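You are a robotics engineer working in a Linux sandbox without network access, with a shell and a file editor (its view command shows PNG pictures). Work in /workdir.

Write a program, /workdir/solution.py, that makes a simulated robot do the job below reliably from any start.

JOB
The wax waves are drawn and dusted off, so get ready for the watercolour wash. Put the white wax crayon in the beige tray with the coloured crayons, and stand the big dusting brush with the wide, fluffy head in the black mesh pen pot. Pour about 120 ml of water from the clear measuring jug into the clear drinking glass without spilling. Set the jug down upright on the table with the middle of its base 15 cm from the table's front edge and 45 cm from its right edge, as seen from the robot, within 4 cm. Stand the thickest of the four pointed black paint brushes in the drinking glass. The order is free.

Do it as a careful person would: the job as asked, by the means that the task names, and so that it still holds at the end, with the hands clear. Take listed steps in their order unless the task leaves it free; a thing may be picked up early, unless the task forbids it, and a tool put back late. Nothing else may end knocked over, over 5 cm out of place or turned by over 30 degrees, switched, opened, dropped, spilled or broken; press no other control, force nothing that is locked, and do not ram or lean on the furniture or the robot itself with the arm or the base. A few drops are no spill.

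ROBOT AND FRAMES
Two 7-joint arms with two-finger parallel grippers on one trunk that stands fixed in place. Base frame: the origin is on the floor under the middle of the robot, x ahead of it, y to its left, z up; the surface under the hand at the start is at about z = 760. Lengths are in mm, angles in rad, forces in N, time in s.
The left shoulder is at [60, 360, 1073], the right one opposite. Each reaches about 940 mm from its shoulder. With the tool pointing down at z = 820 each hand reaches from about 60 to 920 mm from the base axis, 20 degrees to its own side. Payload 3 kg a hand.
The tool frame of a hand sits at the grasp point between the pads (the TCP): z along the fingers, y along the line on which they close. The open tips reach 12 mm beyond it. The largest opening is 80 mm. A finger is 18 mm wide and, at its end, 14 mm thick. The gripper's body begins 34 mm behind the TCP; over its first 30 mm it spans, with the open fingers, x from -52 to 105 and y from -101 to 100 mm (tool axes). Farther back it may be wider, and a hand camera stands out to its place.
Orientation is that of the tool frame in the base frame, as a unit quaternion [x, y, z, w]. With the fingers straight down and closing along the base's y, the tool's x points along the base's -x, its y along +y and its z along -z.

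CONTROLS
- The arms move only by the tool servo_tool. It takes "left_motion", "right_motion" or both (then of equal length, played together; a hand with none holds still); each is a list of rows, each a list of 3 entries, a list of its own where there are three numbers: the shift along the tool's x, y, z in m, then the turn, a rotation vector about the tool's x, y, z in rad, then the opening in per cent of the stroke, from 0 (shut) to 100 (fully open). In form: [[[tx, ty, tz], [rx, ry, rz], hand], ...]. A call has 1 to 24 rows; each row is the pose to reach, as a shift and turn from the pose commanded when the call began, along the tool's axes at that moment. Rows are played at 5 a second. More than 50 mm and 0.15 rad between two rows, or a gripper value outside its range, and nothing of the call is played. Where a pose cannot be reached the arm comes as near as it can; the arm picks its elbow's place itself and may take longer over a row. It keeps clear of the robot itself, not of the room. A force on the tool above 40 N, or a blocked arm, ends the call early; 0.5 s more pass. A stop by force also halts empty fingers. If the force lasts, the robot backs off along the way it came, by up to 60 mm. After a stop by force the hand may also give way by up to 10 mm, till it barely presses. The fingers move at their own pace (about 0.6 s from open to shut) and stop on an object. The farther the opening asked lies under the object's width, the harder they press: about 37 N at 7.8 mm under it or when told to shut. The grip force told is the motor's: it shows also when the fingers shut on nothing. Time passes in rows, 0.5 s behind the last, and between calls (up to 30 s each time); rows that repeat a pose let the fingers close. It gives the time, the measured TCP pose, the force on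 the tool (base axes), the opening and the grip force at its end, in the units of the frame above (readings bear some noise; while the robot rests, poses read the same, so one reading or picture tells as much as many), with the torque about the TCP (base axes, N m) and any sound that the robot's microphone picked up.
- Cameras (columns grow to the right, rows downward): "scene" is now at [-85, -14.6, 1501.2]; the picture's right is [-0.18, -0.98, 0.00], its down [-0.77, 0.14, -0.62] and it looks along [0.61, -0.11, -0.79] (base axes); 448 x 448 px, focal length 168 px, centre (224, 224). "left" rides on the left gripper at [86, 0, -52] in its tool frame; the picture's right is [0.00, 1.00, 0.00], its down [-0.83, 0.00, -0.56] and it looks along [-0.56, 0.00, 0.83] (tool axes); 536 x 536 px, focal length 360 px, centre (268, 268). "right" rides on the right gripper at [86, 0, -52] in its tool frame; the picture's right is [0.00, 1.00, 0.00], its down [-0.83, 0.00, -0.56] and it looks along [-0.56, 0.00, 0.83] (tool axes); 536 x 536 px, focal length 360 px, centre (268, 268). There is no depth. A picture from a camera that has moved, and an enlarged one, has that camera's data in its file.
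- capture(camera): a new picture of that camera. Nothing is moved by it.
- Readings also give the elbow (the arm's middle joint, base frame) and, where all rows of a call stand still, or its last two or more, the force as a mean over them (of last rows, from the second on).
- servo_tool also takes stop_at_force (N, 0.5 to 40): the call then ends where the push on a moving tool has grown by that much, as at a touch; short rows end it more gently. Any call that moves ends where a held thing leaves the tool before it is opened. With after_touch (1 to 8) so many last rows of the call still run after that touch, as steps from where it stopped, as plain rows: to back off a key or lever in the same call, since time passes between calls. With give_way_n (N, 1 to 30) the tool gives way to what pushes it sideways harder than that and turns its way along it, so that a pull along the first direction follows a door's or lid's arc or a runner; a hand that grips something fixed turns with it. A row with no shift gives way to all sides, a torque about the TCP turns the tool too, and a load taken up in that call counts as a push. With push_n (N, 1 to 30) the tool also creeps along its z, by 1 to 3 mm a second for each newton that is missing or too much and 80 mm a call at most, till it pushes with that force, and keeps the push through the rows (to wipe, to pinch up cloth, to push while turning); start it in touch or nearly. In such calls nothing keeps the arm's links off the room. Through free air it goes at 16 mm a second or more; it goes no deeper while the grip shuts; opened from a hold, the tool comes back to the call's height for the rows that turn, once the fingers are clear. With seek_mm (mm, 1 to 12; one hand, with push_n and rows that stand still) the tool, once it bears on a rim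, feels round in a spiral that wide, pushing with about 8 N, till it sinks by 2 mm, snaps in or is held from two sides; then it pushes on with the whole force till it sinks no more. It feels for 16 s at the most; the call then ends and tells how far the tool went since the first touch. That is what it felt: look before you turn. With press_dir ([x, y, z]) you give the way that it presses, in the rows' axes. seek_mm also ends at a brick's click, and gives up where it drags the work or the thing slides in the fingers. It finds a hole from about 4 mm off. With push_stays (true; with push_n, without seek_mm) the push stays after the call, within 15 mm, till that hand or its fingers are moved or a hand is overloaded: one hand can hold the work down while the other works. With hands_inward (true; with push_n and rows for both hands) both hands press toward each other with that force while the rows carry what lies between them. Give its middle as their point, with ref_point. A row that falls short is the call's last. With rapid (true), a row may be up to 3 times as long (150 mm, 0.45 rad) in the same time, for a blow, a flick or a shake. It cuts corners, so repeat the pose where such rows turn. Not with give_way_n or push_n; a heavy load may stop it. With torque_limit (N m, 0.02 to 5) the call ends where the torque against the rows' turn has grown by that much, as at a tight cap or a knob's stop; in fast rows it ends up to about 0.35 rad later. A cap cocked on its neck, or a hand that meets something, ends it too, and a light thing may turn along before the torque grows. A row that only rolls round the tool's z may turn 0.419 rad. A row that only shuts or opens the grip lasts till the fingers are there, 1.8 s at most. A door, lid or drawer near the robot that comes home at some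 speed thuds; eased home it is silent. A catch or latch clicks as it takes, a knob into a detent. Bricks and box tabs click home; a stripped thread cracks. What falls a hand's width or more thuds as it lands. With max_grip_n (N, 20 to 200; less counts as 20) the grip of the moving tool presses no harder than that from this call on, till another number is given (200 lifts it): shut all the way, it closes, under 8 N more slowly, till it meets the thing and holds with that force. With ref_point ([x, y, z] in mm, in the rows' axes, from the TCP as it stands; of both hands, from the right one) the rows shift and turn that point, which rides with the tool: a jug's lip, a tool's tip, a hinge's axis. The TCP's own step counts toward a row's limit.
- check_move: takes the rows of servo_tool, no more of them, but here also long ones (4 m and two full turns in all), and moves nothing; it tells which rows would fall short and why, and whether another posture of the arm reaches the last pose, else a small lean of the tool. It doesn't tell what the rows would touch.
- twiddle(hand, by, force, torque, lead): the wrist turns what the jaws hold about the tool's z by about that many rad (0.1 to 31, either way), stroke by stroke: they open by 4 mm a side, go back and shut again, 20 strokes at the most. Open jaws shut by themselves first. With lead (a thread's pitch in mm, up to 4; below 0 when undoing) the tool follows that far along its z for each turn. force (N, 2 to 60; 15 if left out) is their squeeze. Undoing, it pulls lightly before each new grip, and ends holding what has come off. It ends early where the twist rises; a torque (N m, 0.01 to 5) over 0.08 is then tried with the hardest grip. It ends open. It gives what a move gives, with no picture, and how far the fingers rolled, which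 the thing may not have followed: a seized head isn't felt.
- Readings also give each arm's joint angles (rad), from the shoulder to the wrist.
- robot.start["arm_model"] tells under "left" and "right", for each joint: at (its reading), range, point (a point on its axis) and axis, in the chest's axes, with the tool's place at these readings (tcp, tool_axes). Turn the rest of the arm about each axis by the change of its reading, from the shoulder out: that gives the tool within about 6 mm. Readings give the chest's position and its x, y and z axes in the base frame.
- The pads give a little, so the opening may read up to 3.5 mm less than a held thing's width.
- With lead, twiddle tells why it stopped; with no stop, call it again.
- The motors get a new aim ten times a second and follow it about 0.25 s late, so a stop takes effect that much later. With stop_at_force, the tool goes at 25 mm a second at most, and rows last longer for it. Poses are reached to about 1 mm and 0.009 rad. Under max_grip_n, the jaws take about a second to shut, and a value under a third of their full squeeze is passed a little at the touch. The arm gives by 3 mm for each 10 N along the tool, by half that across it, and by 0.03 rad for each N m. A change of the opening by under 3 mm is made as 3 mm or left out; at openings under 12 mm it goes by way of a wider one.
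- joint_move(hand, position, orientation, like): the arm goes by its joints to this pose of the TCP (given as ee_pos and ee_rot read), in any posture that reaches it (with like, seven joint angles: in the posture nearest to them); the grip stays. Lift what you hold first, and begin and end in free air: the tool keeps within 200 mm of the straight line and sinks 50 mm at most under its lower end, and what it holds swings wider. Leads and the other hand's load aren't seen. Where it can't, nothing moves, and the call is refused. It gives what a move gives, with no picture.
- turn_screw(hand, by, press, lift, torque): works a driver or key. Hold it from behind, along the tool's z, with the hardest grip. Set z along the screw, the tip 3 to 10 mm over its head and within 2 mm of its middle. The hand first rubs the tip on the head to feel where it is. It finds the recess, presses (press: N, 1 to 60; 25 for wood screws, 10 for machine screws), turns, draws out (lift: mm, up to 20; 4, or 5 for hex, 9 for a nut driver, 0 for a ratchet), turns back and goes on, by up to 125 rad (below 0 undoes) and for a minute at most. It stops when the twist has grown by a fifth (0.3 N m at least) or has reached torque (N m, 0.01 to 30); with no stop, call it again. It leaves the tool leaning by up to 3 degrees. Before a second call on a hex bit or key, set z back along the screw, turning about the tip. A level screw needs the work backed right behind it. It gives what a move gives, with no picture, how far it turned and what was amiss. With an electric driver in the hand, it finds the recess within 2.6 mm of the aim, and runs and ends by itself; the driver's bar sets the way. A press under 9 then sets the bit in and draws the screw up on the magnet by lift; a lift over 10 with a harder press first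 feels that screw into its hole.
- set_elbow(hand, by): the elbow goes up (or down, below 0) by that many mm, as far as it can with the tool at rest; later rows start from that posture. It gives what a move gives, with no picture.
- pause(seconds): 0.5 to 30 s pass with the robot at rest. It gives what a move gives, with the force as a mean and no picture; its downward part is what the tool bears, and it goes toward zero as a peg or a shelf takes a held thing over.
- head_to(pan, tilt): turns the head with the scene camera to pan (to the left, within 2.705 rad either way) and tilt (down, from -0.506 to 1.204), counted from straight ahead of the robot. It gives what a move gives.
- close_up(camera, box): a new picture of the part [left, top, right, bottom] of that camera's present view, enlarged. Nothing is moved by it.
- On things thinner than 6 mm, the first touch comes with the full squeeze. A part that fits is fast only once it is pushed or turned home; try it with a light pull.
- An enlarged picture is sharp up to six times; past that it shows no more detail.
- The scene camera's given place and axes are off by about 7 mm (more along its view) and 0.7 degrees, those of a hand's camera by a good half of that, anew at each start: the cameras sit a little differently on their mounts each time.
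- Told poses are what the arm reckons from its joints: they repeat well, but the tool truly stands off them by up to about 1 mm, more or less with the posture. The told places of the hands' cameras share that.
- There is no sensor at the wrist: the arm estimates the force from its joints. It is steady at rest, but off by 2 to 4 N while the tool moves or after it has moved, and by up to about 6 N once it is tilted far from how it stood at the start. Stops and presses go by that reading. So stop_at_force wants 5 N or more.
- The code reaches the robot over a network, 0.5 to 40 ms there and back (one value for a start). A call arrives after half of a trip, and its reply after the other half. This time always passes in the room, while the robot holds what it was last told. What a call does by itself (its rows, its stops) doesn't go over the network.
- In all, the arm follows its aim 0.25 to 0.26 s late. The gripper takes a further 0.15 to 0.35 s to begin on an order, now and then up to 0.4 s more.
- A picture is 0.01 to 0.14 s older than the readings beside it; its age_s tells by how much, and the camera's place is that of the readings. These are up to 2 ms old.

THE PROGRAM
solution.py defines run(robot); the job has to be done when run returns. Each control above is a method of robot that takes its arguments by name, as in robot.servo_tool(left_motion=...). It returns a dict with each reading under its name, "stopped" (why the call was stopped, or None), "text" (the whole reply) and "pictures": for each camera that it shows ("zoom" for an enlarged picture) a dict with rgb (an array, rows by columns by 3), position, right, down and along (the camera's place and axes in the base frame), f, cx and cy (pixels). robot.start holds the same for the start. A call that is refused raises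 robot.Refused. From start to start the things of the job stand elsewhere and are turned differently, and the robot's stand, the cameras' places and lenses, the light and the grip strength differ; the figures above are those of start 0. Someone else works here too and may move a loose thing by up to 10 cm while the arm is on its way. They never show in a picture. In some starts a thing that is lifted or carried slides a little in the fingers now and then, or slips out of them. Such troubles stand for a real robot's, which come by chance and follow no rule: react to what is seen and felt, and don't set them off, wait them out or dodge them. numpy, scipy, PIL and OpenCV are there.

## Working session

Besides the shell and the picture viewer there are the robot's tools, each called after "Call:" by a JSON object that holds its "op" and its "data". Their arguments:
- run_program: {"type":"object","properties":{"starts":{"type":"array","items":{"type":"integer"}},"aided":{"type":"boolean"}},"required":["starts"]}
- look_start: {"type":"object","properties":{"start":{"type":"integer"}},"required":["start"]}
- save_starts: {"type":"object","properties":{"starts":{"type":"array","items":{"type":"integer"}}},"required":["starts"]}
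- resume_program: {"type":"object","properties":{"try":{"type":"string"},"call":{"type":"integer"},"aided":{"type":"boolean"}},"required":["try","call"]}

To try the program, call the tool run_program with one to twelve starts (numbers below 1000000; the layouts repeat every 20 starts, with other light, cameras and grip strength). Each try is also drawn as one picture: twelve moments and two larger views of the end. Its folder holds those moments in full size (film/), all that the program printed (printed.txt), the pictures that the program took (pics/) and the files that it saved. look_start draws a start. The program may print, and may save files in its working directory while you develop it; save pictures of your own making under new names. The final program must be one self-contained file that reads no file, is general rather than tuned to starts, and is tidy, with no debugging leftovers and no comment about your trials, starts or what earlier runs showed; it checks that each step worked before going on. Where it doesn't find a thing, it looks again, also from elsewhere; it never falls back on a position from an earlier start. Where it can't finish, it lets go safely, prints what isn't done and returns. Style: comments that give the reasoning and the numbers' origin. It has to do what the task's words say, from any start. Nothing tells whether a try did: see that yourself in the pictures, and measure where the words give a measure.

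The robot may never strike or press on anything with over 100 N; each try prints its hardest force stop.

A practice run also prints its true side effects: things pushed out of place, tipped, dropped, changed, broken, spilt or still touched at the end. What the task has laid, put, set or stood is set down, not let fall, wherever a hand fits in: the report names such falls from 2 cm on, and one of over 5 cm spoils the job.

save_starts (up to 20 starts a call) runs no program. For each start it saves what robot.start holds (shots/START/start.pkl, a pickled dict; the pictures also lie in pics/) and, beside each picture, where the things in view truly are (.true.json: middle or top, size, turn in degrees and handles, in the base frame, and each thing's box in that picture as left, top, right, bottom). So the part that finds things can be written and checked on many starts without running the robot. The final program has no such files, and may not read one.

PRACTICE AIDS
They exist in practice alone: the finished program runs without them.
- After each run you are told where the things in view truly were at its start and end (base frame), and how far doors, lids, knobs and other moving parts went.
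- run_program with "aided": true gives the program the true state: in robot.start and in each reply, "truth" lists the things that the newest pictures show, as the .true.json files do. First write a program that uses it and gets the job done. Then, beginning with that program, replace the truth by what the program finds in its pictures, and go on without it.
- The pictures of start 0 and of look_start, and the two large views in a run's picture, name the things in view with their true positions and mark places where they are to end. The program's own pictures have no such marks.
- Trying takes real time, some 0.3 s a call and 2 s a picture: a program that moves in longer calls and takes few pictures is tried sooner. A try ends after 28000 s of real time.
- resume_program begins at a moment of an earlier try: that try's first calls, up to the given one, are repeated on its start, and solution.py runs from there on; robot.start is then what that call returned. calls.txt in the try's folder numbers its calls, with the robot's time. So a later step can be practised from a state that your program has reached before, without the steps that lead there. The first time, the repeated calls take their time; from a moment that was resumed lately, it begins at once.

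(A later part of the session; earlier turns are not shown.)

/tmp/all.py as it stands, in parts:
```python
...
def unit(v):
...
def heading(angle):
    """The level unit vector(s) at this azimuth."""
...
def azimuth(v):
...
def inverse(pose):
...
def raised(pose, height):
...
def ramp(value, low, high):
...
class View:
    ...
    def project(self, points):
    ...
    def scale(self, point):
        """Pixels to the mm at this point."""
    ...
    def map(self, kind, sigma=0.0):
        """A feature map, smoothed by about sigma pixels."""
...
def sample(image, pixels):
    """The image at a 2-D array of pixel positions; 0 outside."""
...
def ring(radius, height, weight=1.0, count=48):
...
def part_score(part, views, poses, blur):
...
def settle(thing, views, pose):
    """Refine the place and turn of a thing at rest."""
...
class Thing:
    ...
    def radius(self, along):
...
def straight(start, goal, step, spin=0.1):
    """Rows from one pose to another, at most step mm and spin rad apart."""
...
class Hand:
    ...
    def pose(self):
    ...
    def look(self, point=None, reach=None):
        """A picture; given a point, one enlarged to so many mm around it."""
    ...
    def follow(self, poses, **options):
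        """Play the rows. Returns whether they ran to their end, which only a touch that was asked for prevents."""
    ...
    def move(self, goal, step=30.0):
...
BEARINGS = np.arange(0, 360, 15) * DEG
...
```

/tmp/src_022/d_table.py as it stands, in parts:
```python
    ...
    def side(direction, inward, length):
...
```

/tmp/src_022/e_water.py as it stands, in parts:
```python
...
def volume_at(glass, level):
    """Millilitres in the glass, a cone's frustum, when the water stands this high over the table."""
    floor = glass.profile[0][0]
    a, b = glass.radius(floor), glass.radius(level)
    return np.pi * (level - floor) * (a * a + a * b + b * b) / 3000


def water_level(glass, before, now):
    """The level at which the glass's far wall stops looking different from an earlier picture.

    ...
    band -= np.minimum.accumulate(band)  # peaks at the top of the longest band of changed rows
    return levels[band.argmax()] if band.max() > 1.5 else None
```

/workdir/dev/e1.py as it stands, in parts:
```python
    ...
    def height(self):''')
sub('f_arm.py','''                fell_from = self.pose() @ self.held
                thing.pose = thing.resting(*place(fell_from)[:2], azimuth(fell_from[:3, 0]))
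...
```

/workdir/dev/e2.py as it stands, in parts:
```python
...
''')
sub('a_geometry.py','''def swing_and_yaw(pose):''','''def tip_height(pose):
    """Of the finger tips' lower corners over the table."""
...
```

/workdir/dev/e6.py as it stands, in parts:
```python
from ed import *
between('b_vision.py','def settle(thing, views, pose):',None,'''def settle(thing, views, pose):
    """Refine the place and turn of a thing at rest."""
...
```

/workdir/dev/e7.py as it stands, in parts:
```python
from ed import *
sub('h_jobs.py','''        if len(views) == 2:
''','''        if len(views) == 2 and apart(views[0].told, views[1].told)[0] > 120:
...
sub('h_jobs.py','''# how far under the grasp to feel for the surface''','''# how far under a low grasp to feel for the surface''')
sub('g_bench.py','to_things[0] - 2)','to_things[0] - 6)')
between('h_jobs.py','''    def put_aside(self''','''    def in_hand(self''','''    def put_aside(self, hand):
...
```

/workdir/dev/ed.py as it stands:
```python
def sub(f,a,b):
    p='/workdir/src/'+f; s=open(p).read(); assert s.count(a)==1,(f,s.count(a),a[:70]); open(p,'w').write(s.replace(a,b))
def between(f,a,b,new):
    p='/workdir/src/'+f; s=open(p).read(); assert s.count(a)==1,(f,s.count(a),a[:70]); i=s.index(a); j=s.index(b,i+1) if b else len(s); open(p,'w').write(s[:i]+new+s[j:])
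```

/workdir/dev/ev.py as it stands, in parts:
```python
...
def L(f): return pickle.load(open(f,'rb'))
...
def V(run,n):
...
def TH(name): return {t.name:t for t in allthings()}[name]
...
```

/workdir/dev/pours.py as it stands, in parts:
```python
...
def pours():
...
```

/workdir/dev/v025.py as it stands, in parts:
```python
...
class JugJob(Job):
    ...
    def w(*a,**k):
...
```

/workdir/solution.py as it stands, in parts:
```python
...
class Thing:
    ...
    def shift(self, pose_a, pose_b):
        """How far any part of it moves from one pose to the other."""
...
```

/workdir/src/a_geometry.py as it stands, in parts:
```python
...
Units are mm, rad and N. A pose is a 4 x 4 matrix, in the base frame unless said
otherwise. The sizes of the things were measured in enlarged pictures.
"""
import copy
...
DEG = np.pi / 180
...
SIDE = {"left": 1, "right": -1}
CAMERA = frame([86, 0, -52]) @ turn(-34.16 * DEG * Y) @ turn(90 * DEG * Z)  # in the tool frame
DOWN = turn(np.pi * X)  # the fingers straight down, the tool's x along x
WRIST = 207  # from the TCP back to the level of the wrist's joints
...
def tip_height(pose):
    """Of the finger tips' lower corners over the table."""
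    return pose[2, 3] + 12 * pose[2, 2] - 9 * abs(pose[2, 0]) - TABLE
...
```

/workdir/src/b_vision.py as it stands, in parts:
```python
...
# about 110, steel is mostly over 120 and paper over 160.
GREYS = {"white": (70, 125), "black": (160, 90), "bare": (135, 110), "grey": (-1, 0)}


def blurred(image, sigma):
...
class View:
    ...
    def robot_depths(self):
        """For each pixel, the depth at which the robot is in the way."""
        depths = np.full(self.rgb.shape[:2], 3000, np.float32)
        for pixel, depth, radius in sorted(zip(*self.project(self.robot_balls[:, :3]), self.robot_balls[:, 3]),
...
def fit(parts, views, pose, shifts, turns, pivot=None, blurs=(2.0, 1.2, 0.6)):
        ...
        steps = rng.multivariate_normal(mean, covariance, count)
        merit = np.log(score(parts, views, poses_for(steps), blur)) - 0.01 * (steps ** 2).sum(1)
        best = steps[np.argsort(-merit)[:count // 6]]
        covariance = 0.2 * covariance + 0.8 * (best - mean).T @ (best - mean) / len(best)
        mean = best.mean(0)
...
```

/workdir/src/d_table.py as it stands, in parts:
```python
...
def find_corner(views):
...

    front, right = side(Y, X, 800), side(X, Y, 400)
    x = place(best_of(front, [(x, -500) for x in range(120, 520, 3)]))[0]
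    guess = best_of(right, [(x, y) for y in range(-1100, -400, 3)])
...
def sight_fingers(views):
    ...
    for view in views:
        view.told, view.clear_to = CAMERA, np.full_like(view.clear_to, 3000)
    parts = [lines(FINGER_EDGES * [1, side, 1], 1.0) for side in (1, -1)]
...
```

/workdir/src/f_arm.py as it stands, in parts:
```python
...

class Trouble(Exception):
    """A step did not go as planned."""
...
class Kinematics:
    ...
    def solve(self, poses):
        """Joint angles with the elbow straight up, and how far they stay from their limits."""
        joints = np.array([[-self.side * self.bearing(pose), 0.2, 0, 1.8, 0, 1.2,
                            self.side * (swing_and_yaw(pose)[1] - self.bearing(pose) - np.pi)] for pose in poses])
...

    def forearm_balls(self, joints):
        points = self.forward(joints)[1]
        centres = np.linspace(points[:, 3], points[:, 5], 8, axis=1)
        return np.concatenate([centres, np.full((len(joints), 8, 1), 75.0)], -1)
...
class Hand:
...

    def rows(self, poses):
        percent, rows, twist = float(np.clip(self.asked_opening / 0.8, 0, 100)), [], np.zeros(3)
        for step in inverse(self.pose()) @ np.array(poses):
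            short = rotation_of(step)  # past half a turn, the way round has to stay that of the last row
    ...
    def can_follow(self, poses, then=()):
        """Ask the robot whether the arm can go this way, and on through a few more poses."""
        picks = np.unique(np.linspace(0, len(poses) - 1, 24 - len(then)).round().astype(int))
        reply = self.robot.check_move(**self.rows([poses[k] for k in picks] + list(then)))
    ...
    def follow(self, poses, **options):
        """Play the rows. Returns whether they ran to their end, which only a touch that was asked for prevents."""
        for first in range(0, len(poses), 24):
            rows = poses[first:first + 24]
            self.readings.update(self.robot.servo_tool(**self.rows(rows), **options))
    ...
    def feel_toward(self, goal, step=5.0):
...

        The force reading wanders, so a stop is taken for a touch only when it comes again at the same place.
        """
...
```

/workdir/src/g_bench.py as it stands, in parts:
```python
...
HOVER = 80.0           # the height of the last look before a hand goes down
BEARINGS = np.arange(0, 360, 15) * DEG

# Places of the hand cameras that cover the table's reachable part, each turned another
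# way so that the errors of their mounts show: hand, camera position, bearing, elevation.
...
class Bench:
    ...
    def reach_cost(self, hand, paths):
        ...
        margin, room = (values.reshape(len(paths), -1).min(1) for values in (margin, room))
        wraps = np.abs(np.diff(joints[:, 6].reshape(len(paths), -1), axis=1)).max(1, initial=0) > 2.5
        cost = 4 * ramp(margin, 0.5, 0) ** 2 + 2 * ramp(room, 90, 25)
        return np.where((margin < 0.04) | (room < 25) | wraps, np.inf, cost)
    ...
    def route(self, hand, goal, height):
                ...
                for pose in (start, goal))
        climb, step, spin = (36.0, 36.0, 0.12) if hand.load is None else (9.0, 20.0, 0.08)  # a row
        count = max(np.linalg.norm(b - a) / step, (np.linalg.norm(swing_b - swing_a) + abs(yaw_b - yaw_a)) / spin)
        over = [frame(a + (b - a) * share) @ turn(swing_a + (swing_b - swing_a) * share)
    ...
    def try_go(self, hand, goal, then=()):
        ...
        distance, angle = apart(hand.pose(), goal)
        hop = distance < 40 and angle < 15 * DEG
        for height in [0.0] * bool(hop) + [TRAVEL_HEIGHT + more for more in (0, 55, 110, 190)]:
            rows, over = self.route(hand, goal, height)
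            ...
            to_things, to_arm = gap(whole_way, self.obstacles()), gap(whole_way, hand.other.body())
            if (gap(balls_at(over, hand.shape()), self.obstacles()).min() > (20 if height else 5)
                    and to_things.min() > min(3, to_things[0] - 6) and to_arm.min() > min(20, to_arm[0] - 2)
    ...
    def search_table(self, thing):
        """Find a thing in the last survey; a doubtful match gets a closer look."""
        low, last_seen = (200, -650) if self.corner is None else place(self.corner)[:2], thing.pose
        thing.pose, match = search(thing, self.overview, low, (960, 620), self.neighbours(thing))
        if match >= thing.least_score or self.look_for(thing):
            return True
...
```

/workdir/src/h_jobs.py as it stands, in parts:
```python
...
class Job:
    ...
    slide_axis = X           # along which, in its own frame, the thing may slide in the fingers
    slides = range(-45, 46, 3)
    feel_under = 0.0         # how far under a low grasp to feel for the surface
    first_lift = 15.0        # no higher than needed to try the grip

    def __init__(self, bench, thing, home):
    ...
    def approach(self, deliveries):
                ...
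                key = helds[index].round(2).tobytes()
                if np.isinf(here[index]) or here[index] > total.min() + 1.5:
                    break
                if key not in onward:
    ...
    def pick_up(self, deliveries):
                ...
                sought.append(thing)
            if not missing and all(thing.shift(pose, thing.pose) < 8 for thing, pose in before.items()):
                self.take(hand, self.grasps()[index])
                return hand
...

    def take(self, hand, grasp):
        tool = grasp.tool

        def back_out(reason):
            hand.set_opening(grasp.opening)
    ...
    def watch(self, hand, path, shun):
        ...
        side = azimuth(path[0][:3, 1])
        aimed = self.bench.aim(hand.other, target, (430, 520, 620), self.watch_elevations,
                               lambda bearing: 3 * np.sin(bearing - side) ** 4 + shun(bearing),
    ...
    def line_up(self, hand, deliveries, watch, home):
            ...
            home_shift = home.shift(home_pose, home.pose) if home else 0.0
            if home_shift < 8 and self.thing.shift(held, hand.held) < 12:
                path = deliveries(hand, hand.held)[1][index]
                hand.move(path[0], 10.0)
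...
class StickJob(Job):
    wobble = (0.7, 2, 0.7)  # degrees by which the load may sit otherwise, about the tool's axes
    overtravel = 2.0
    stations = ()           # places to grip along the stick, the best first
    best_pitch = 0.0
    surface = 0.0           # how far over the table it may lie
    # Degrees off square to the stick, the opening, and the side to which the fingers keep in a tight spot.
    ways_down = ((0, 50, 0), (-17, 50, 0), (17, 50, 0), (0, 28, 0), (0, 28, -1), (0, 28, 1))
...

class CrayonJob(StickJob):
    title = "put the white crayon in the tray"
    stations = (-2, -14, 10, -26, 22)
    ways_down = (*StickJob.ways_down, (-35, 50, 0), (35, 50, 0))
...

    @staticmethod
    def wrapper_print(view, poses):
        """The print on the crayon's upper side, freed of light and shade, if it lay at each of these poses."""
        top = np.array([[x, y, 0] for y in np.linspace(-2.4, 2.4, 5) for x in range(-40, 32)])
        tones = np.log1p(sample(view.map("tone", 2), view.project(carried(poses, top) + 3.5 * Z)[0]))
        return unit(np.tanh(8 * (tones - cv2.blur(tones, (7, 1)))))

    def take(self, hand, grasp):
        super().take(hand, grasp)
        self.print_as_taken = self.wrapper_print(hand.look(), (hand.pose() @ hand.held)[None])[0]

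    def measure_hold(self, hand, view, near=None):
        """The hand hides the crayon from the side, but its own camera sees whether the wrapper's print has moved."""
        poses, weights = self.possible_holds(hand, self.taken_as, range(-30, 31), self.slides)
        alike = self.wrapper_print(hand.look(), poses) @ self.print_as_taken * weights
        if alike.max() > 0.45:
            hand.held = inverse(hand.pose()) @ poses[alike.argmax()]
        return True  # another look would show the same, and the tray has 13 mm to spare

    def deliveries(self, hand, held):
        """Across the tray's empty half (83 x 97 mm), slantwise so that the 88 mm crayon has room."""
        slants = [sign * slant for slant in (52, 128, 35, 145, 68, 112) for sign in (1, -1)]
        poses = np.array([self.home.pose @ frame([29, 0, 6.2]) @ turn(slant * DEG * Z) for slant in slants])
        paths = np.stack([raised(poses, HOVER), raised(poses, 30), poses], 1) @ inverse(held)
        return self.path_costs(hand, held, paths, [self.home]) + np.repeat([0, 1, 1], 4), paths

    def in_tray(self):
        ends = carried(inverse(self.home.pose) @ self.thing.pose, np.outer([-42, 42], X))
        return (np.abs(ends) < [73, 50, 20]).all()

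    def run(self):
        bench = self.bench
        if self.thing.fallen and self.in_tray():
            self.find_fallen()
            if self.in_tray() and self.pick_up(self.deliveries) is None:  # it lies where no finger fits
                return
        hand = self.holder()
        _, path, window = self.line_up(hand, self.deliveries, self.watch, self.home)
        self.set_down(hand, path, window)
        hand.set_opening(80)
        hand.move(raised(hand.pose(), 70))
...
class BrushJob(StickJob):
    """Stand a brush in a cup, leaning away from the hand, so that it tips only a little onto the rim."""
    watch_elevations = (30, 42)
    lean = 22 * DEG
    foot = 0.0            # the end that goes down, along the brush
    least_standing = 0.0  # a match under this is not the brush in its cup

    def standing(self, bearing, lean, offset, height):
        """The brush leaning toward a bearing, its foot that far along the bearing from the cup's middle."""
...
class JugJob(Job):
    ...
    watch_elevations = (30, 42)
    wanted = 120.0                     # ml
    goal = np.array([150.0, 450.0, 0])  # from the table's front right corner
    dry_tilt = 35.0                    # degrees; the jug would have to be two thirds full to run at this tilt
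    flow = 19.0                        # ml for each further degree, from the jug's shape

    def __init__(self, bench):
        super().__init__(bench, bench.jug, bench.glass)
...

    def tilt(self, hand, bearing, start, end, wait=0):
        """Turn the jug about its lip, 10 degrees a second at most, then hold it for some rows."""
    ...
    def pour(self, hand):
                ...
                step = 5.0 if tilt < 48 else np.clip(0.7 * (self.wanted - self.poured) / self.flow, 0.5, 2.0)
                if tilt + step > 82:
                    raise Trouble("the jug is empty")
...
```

```bash
cd /workdir/dev; cat > /tmp/e.py <<'E'
import sys; sys.path.insert(0,'/workdir/dev')
from ed import *
sub('a_geometry.py','''otherwise. The sizes of the things were measured in enlarged pictures.
''','''otherwise. The sizes of the things were measured in enlarged pictures. A match runs
from 0 to about 1. Grasps, ways and camera places are ranked by costs: about 1 for a
slight drawback, 5 for a grave one, and infinite for what will not do.
''')
sub('a_geometry.py','''CAMERA = frame([86, 0, -52]) @ turn(-34.16 * DEG * Y) @ turn(90 * DEG * Z)  # in the tool frame
''','''CAMERA = frame([86, 0, -52]) @ turn(-34.16 * DEG * Y) @ turn(90 * DEG * Z)  # in the tool frame, as the robot tells it
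''')
sub('a_geometry.py','''"""Of the finger tips' lower corners over the table."""''','''"""Of the finger tips' lower corners over the table; they reach 12 mm past the TCP and 9 mm to its sides."""''')
sub('b_vision.py','''        depths = np.full(self.rgb.shape[:2], 3000, np.float32)''','''        depths = np.full(self.rgb.shape[:2], FAR, np.float32)''')
sub('b_vision.py','''"grey": (-1, 0)}
''','''"grey": (-1, 0)}
FAR = 3000.0  # deeper than anything that is looked for
''')
sub('d_table.py','np.full_like(view.clear_to, 3000)','np.full_like(view.clear_to, FAR)')
sub('b_vision.py','''        merit = np.log(score(parts, views, poses_for(steps), blur)) - 0.01 * (steps ** 2).sum(1)
''','''        merit = np.log(score(parts, views, poses_for(steps), blur))
        merit -= 0.01 * (steps ** 2).sum(1)  # what the views cannot tell stays as it was guessed
''')
sub('d_table.py','''    front, right = side(Y, X, 800), side(X, Y, 400)
''','''    # One edge after the other, over all places at which a table can be worked on from this stand.
    front, right = side(Y, X, 800), side(X, Y, 400)
''')
sub('f_arm.py','''        """Joint angles with the elbow straight up, and how far they stay from their limits."""
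''','''        """Joint angles with the elbow straight up, by damped least squares; and how far they stay from their limits."""
''')
sub('f_arm.py','''    def rows(self, poses):
''','''    def rows(self, poses):
        """The poses as servo_tool and check_move take them; 1 per cent of the stroke is 0.8 mm."""
''')
sub('f_arm.py','''class Trouble(Exception):''','''MOST_ROWS = 24  # in one call


class Trouble(Exception):''')
sub('f_arm.py','24 - len(then)','MOST_ROWS - len(then)')
sub('f_arm.py','''len(poses), 24):
            rows = poses[first:first + 24]''','''len(poses), MOST_ROWS):
            rows = poses[first:first + MOST_ROWS]''')
sub('f_arm.py','''The force reading wanders, so a stop is taken for a touch only when it comes again at the same place.''',
'''The force reading wanders by some 4 N, so a stop is a touch only when it comes again at the same place.''')
sub('f_arm.py','''    def forearm_balls(self, joints):
''','''    def forearm_balls(self, joints):
        """From the elbow to the wrist; the links are about 150 mm thick at their joints."""
''')
sub('g_bench.py','''        wraps = np.abs(np.diff(joints[:, 6].reshape(len(paths), -1), axis=1)).max(1, initial=0) > 2.5
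''','''        last_joint = joints[:, 6].reshape(len(paths), -1)
        wraps = np.abs(np.diff(last_joint, axis=1)).max(1, initial=0) > 2.5  # it would have to pass its stop
''')
sub('g_bench.py','''        climb, step, spin = (36.0, 36.0, 0.12) if hand.load is None else (9.0, 20.0, 0.08)  # a row
''','''        # A row may be 50 mm and 0.15 rad. A load goes slowly enough for water not to slosh.
        climb, step, spin = (36.0, 36.0, 0.12) if hand.load is None else (9.0, 20.0, 0.08)
''')
sub('g_bench.py','''        hop = distance < 40 and angle < 15 * DEG
''','''        hop = distance < 40 and angle < 15 * DEG  # a small correction needs no climb
''')
sub('g_bench.py','''            if (gap(balls_at(over''','''            # Wide clearance across; up and down it may be tight, but hardly tighter than where the hand is now.
            if (gap(balls_at(over''')
sub('g_bench.py','''        low, last_seen = (200, -650) if self.corner is None else place(self.corner)[:2], thing.pose
        thing.pose, match = search(thing, self.overview, low, (960, 620), self.neighbours(thing))
''','''        low, last_seen = WITHIN_REACH[0] if self.corner is None else place(self.corner)[:2], thing.pose
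        thing.pose, match = search(thing, self.overview, low, WITHIN_REACH[1], self.neighbours(thing))
''')
sub('g_bench.py','''BEARINGS = np.arange(0, 360, 15) * DEG
''','''BEARINGS = np.arange(0, 360, 15) * DEG
WITHIN_REACH = (200, -650), (960, 620)  # the least and the most x and y at which things are searched for
''')
sub('h_jobs.py','''                if np.isinf(here[index]) or here[index] > total.min() + 1.5:
''','''                if np.isinf(here[index]) or here[index] > total.min() + 1.5:  # a few runners-up are enough
''')
sub('h_jobs.py','''            if not missing and all(thing.shift(pose, thing.pose) < 8 for thing, pose in before.items()):
''','''            # Up to 8 mm is the error of the earlier look; after a larger shift another grasp may be better.
            if not missing and all(thing.shift(pose, thing.pose) < 8 for thing, pose in before.items()):
''')
sub('h_jobs.py','''    def take(self, hand, grasp):
        tool = grasp.tool
''','''    def take(self, hand, grasp):
        """Feel down to the grasp, shut the fingers, and check by their opening that they have the thing."""
        tool = grasp.tool
''')
sub('h_jobs.py','''            if home_shift < 8 and self.thing.shift(held, hand.held) < 12:
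''','''            if home_shift < 8 and self.thing.shift(held, hand.held) < 12:  # small enough to correct unseen
''')
sub('h_jobs.py','''    wobble = (0.7, 2, 0.7)  # degrees by which the load may sit otherwise, about the tool's axes
    overtravel = 2.0
    stations = ()           # places to grip along the stick, the best first
    best_pitch = 0.0
    surface = 0.0           # how far over the table it may lie
''','''    """Pinch a long thin thing off the table."""
    stations = ()     # places to grip along the stick, the best first
    best_pitch = 0.0  # degrees, of the hand along the stick
    surface = 0.0     # how far over the table it may lie
''')
sub('h_jobs.py','''    slides = range(-45, 46, 3)
''','''    slides = range(-45, 46, 3)
    wobble = (0.7, 2, 0.7)   # degrees by which the pads let it sit otherwise, about the tool's axes
    overtravel = 2.0         # how far under its reckoned seat to feel for the real one
''')
sub('h_jobs.py','''    watch_elevations = (30, 42)
    lean = 22 * DEG
''','''    lean = 22 * DEG       # at rest on the rim it leans by about 35 degrees
''')
sub('h_jobs.py','''    watch_elevations = (30, 42)
    wanted = 120.0                     # ml
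    goal = np.array([150.0, 450.0, 0])  # from the table's front right corner
    dry_tilt = 35.0                    # degrees; the jug would have to be two thirds full to run at this tilt
    flow = 19.0                        # ml for each further degree, from the jug's shape
''','''    wanted = 120.0                      # ml
    goal = np.array([150.0, 450.0, 0])  # from the table's front right corner
    dry_tilt = 35.0                     # degrees; the jug would have to be two thirds full to run at this tilt
    empty_tilt = 82.0                   # degrees; its wall is then nearly level
    flow = 19.0                         # ml for each further degree, from the jug's shape
''')
sub('h_jobs.py','(430, 520, 620), self.watch_elevations,','(430, 520, 620), (30, 42),')
sub('h_jobs.py','if tilt + step > 82:','if tilt + step > self.empty_tilt:')
sub('h_jobs.py','''class CrayonJob(StickJob):
''','''class CrayonJob(StickJob):
    """Lay the crayon flat in the tray, beside the coloured ones."""
''')
E
python /tmp/e.py; ./mk.sh final; awk 'length>120' ../solution.py | wc -l; python -m pyflakes ../solution.py 2>&1 | head; sed -n '/    def pour(self/,/def at_its/p' ../src/h_jobs.py
```

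```text
1893 solution.py
8
python3.13: No module named pyflakes
    def pour(self, hand):
        """Tilt on in ever smaller steps; after each, read the level and how the jug sits in the fingers."""
        glass = self.home
        index, path, _ = self.line_up(hand, self.pours, self.watch_glass, glass)
        bearing, lined_up, tilt, before = BEARINGS[index], hand.held, self.dry_tilt, None
        window = place(glass.pose) + 120 * Z + 25 * heading(bearing), 155
        try:
            while not self.enough():
                step = 5.0 if tilt < 48 else np.clip(0.7 * (self.wanted - self.poured) / self.flow, 0.5, 2.0)
                if tilt + step > self.empty_tilt:
                    raise Trouble("the jug is empty")
                self.tilt(hand, bearing, tilt, tilt + step, 0 if tilt < 48 else 6)
                view = hand.other.look(*window)
                self.measure_hold(hand, view, lined_up)
                tilt = np.arccos((hand.pose() @ hand.held)[2, 2]) / DEG
                pose, match = settle(glass, [view], glass.pose)
                if match < 0.75 * glass.least_score or glass.shift(pose, glass.pose) > 8:
                    raise Trouble("the glass is no longer under the jug")
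                level = None if before is None else water_level(glass, before, view)
                if level is None:
                    before = view if before is None or tilt < 52 else before
                    continue
                at_least = self.poured + 0.65 * self.flow * step if self.poured > 60 else 0.0  # should ripples mislead
                self.poured = max(at_least, volume_at(glass, level - 2))  # they and the blur mostly add 2 mm
                if self.enough():  # stop the flow and let the water calm down, to be sure
                    self.tilt(hand, bearing, tilt, tilt - 6, 18)
                    level = water_level(glass, before, hand.other.look(*window)) or glass.profile[0][0]
                    self.poured = max(0.0, volume_at(glass, self.calm_level(hand, level - 1)))
                    if not self.enough():
                        self.tilt(hand, bearing, tilt - 6, tilt)
        finally:
            if hand.load is not None:
                self.tilt(hand, bearing, np.arccos((hand.pose() @ hand.held)[2, 2]) / DEG, self.dry_tilt, 5)
                hand.move(raised(hand.pose(), 70), 15.0)
        print(f"The glass holds about {self.poured:.0f} ml.")

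    def at_its_place(self):
```

```bash
cd /workdir/dev; cat > t22.py <<'E'
from pours import *
g=TH('glass')
for d,hs,lv in pours():
    log=open(d+'/log.txt').read(); m=re.findall(r'level (\d+) .*\n.*calm (\S+) (\S+)',log)
    if not m: continue
    v=V(d,int(m[-1][0])+1); g.pose=v.poses['glass']; L=np.arange(16,84,.25)
    s=np.array([part_score(ring(g.radius(l),l),[v],g.pose[None],.4)[0] for l in L]); c=float(m[-1][2])
    far=np.abs(L-c)>3
    # strength of the difference cue
    b=V(d,lv[2]); w=V(d,int(m[-1][0])); levels=np.arange(2,85,.5); away=azimuth(place(g.pose)-place(w.told)); axis=place(g.pose)+levels[:,None,None]*Z
    wall=axis+heading(away+np.arange(-56,57,2)*DEG)*g.radius(levels)[:,None,None]; beside=axis+np.outer([-60,-55,-50,50,55,60],heading(away+np.pi/2))
    (old,new),(ob,nb)=([sample(x.map('tone',.5*x.scale(axis[0])),x.project(p)[0]) for x in (b,w)] for p in (wall,beside))
    e=np.median(nb/np.maximum(ob,1)); lim=2.5+3*np.median(np.abs(nb/e-ob)); ch=ramp(np.abs(new/e-old),.7*lim,1.5*lim).mean(1)
    el=np.arcsin(unit(place(w.told)-place(g.pose)-45*Z)[2])/DEG
    print(d[14:],c,f'true {s[~far].max():.2f} false {s[far].max():.2f}@{L[far][s[far].argmax()]:.0f} | el {el:.0f} lim {lim:.1f} diff {np.median((new/e-old)[(levels>20)&(levels<40)]):.1f} under {ch[(levels>15)&(levels<42)].mean():.2f} over {ch[(levels>50)&(levels<70)].mean():.2f}')
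E
python t22.py
```

```text
019_start103 44.5 true 0.27 false 0.10@56 | el 30 lim 8.5 diff 18.6 under 0.90 over 0.09
019_start105 45.0 true 0.38 false 0.15@56 | el 30 lim 6.7 diff 19.3 under 0.93 over 0.09
019_start107 46.5 true 0.28 false 0.17@55 | el 30 lim 6.6 diff 14.1 under 0.78 over 0.09
019_start108 46.25 true 0.37 false 0.10@53 | el 30 lim 5.4 diff 18.6 under 0.92 over 0.13
019_start109 45.0 true 0.33 false 0.16@55 | el 30 lim 6.2 diff 12.0 under 0.72 over 0.11
019_start116 45.0 true 0.47 false 0.17@55 | el 30 lim 4.3 diff 20.7 under 0.99 over 0.11
020_start112 45.5 true 0.54 false 0.21@42 | el 30 lim 5.2 diff 12.4 under 0.79 over 0.12
020_start113 44.5 true 0.42 false 0.11@54 | el 30 lim 6.3 diff 20.2 under 0.95 over 0.11
020_start117 45.0 true 0.53 false 0.19@26 | el 29 lim 5.1 diff 20.3 under 1.00 over 0.12
020_start118 46.25 true 0.51 false 0.22@43 | el 30 lim 5.1 diff 14.4 under 0.97 over 0.14
020_start119 44.5 true 0.27 false 0.18@48 | el 30 lim 7.2 diff 16.5 under 0.78 over 0.09
020_start135 45.5 true 0.31 false 0.18@40 | el 38 lim 5.7 diff 14.5 under 0.77 over 0.01
020_start136 45.0 true 0.24 false 0.15@55 | el 30 lim 8.2 diff 20.6 under 0.91 over 0.09
024_start200 49.75 true 0.40 false 0.12@56 | el 29 lim 9.1 diff 18.4 under 0.80 over 0.15
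024_start201 45.0 true 0.35 false 0.16@54 | el 31 lim 6.9 diff 17.8 under 0.95 over 0.10
024_start202 47.0 true 0.44 false 0.08@55 | el 29 lim 4.4 diff -12.9 under 0.97 over 0.14
024_start203 45.25 true 0.38 false 0.12@55 | el 30 lim 5.3 diff 16.9 under 0.93 over 0.13
024_start204 48.25 true 0.49 false 0.12@56 | el 31 lim 6.1 diff 18.9 under 0.94 over 0.15
024_start205 45.0 true 0.33 false 0.12@53 | el 31 lim 7.4 diff 22.6 under 0.92 over 0.10
024_start206 46.5 true 0.36 false 0.12@55 | el 31 lim 7.6 diff 18.1 under 0.81 over 0.10
024_start207 45.75 true 0.35 false 0.14@55 | el 30 lim 6.0 diff 18.7 under 0.80 over 0.09
025_start208 45.5 true 0.25 false 0.11@55 | el 30 lim 7.0 diff 20.0 under 0.88 over 0.11
025_start209 44.5 true 0.31 false 0.31@41 | el 38 lim 4.3 diff 20.8 under 0.88 over 0.01
025_start210 44.75 true 0.36 false 0.12@55 | el 30 lim 9.4 diff 21.8 under 0.89 over 0.07
025_start211 43.75 true 0.55 false 0.16@40 | el 30 lim 6.3 diff 17.4 under 0.94 over 0.13
025_start212 44.75 true 0.45 false 0.22@42 | el 30 lim 7.2 diff 16.9 under 0.92 over 0.11
025_start213 44.0 true 0.39 false 0.09@57 | el 30 lim 6.3 diff 20.9 under 0.83 over 0.13
025_start214 47.0 true 0.41 false 0.11@54 | el 31 lim 4.4 diff 11.9 under 0.86 over 0.11
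025_start215 43.5 true 0.24 false 0.14@40 | el 38 lim 7.0 diff 13.1 under 0.71 over 0.02
```

```bash
cd /workdir/dev; cat > /tmp/e.py <<'E'
import sys; sys.path.insert(0,'/workdir/dev')
from ed import *
f='h_jobs.py'
between(f,"    def tilt(self, hand, bearing, start, end, wait=0):","    def at_its_place",'''    @staticmethod
    def tilt_in(hand):
        return np.arccos((hand.pose() @ hand.held)[2, 2]) / DEG

    def tilt_to(self, hand, bearing, goal, wait=0):
        """Turn the jug about its lip, 10 degrees a second at most, then hold it for some rows."""
        start = self.tilt_in(hand)
        poses = [self.tilted(bearing, tilt) @ inverse(hand.held)
                 for tilt in np.linspace(start, goal, 3 + int(abs(goal - start) / 2))[1:]]
        hand.follow(straight(hand.pose(), poses[0], 10.0, 0.04) + poses[1:] + poses[-1:] * wait)

    def measure_calm(self, hand, window, before):
        """The millilitres in the glass, from a sharp picture of the still water."""
        glass = self.home
        rough = changed_level(glass, before, hand.other.look(*window))
        level = calm_level(glass, hand.other.look(place(glass.pose) + 46 * Z, 70), rough)
        return volume_at(glass, level)

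    def fill(self, hand, bearing):
        """Tilt on in ever smaller steps; after each, see how the jug sits, where the glass is and what it holds."""
        glass, lined_up, before, running = self.home, hand.held, None, False
        window = place(glass.pose) + 120 * Z + 25 * heading(bearing), 155
        while not self.enough():
            early = self.tilt_in(hand) < 48  # it would have to be half full to run yet
            step = 5.0 if early else np.clip(0.7 * (self.wanted - self.poured) / self.flow, 0.5, 2.0)
            if self.tilt_in(hand) + step > self.empty_tilt:
                raise Trouble("the jug is empty")
            self.tilt_to(hand, bearing, self.tilt_in(hand) + step, 0 if early else 6)
            view = hand.other.look(*window)
            self.measure_hold(hand, view, lined_up)
            pose, match = settle(glass, [view], glass.pose)
            if match < 0.75 * glass.least_score or glass.shift(pose, glass.pose) > 8:
                raise Trouble("the glass is no longer under the jug")
            level = before and changed_level(glass, before, view)
            if level is None and (before is None or early):
                before = view  # the latest dry one, since the jug's reflection in the glass changes as it comes down
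            # Once it runs, each step adds two thirds of the reckoned flow at least, even if ripples hide that.
            self.poured = max(volume_at(glass, level), self.poured + running * 0.65 * self.flow * step)
            running = running or volume_at(glass, level) > 35
            if self.enough():  # stop the flow and let the water calm down, to be sure
                tilt = self.tilt_in(hand)
                self.tilt_to(hand, bearing, tilt - 6, 18)
                self.poured, running = self.measure_calm(hand, window, before), False
                if not self.enough():
                    self.tilt_to(hand, bearing, tilt)
        print(f"The glass holds about {self.poured:.0f} ml.")

    def pour(self, hand):
        bearing = BEARINGS[self.line_up(hand, self.pours, self.watch_glass, self.home)[0]]
        try:
            self.fill(hand, bearing)
        finally:
            if hand.load is not None:
                self.tilt_to(hand, bearing, self.dry_tilt, 5)
                hand.move(raised(hand.pose(), 70), 15.0)

''')
f='e_water.py'
sub(f,'''when the water stands this high over the table."""
    floor = glass.profile[0][0]
''','''when the water stands this high over the table."""
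    floor = glass.profile[0][0]
    if level is None or level < floor:
        return 0.0
''')
sub(f,'def water_level(','def changed_level(')
sub(f,'''    return levels[band.argmax()] if band.max() > 1.5 else None
''','''    return levels[band.argmax()] - 2 if band.max() > 1.5 else None  # ripples and blur reach 2 mm over the level


def calm_level(glass, view, rough):
    """Still water draws a fine line round the glass; find it, near the rough level if there is one."""
    levels = np.arange(16, 85, 0.25) if rough is None else rough + np.arange(-3, 5, 0.25)
    marks = [part_score(ring(glass.radius(level), level), [view], glass.pose[None], 0.4)[0] for level in levels]
    return levels[np.argmax(marks)] if max(marks) > 0.22 else rough  # the glass's own edges match less
''')
E
python /tmp/e.py; sed -i "s/^_wrap(None,'water_level'.*/_wrap(None,'changed_level',lambda r,g,b,v:_log('level',v.n,r,r and round(volume_at(g,r))))/; s/^_wrap(JugJob,'calm_level'.*/_wrap(None,'calm_level',lambda r,g,v,x:_log('calm',x,r))/" debug.py
cat > t23.py <<'E'
from pours import *
g=TH('glass'); out=[]
for d,hs,lv in pours():
    log=open(d+'/log.txt').read(); m=re.findall(r'level (\d+) .*\n.*calm (\S+) (\S+)',log)
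    if not m: continue
    v=V(d,int(m[-1][0])+1); g.pose=v.poses['glass']; r=changed_level(g,V(d,lv[1]),V(d,int(m[-1][0]))); out.append(f'{d[-3:]}:{r}/{calm_level(g,v,r)}/{calm_level(g,v,None)}')
print(' '.join(out))
E
python t23.py; ./mk.sh final;  awk 'length>120 {print FILENAME": "FNR": "length}' ../src/*.py
```

```text
103:43.5/45.5/45.5 105:43.5/45.0/45.0 107:45.0/47.75/47.75 108:44.5/46.25/46.25 109:42.5/45.0/45.0 116:44.5/45.0/45.0 112:44.0/45.5/45.5 113:43.5/44.5/44.5 117:44.0/45.0/45.0 118:45.5/46.25/46.25 119:45.0/46.75/46.75 135:44.5/45.5/45.5 136:44.0/45.75/45.75 200:49.0/49.75/49.75 201:44.0/45.0/45.0 202:46.5/47.0/47.0 203:44.0/45.25/45.25 204:47.5/48.25/48.25 205:43.5/45.0/45.0 206:45.0/46.5/46.5 207:44.0/45.75/45.75 208:44.0/46.75/46.75 209:42.0/44.5/44.5 210:43.5/44.75/44.75 211:43.0/43.75/43.75 212:44.0/44.75/44.75 213:43.0/44.0/44.0 214:45.5/47.0/47.0 215:42.5/43.75/43.75
1908 solution.py
../src/b_vision.py: 149: 123
../src/g_bench.py: 126: 124
../src/g_bench.py: 139: 122
../src/h_jobs.py: 77: 127
../src/h_jobs.py: 256: 124
../src/h_jobs.py: 322: 122
../src/h_jobs.py: 448: 122
../src/h_jobs.py: 590: 121
```

```bash
cd /workdir/dev; awk 'length>120 {print FILENAME": "FNR": "$0}' ../src/*.py
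```

```text
../src/b_vision.py: 149:     return replace(patch("relief", (*light, *dark), ys, height), cover=0.15, signs=np.repeat([1, -1], len(dark) * len(ys)))
../src/g_bench.py: 126:         limbs = np.vstack([other.body(), *other.arm.forearm_balls(other.arm.solve(later)[0]), *balls_at(later, PALM_BALLS)])
../src/g_bench.py: 139:                     + 0.15 * apart(hand.pose(), pose)[1] for (distance, bearing, elevation), pose in zip(options, poses)])
../src/h_jobs.py: 77:         tall = [thing for thing in (bench.glass, bench.pot, bench.jug) if thing in bench.known() and thing.distance(tip) < 250]
../src/h_jobs.py: 256:         again = np.min([bench.reach_cost(hand, tool) + bench.room_cost(tool, hand_balls(80), [thing]) for tool in tools], 0)
../src/h_jobs.py: 322:         for station, pitch, flip in itertools.product(self.stations, (0, -15, 15, -25, 25, -35, 35, -45, 45), (0, np.pi)):
../src/h_jobs.py: 448:         poses = np.array([self.standing(bearing * DEG, lean * DEG, radius - 8 - (rim - floor) * np.tan(lean * DEG), floor)
../src/h_jobs.py: 590:         return (self.path_costs(hand, held, paths) + self.bench.room_cost(poses[:, None], self.thing.balls, [self.thing])
```

```bash
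cd /workdir; awk 'length>120 {print FILENAME": "FNR": "$0}' src/*.py; wc -l src/*.py; cat dev/mk.sh
```

```text
src/b_vision.py: 149:     return replace(patch("relief", (*light, *dark), ys, height), cover=0.15, signs=np.repeat([1, -1], len(dark) * len(ys)))
src/g_bench.py: 126:         limbs = np.vstack([other.body(), *other.arm.forearm_balls(other.arm.solve(later)[0]), *balls_at(later, PALM_BALLS)])
src/g_bench.py: 139:                     + 0.15 * apart(hand.pose(), pose)[1] for (distance, bearing, elevation), pose in zip(options, poses)])
src/h_jobs.py: 77:         tall = [thing for thing in (bench.glass, bench.pot, bench.jug) if thing in bench.known() and thing.distance(tip) < 250]
src/h_jobs.py: 256:         again = np.min([bench.reach_cost(hand, tool) + bench.room_cost(tool, hand_balls(80), [thing]) for tool in tools], 0)
src/h_jobs.py: 322:         for station, pitch, flip in itertools.product(self.stations, (0, -15, 15, -25, 25, -35, 35, -45, 45), (0, np.pi)):
src/h_jobs.py: 448:         poses = np.array([self.standing(bearing * DEG, lean * DEG, radius - 8 - (rim - floor) * np.tan(lean * DEG), floor)
src/h_jobs.py: 590:         return (self.path_costs(hand, held, paths) + self.bench.room_cost(poses[:, None], self.thing.balls, [self.thing])
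  159 src/a_geometry.py
  321 src/b_vision.py
  133 src/c_things.py
   98 src/d_table.py
   39 src/e_water.py
  187 src/f_arm.py
  236 src/g_bench.py
  735 src/h_jobs.py
 1908 total
#!/bin/bash
cd /workdir; cat src/[a-z]_*.py > solution.py
if [ "$1" != final ]; then cat dev/debug.py >> solution.py; for f in "$@"; do cat dev/$f >> solution.py; done; fi
python -m py_compile solution.py && wc -l solution.py
```

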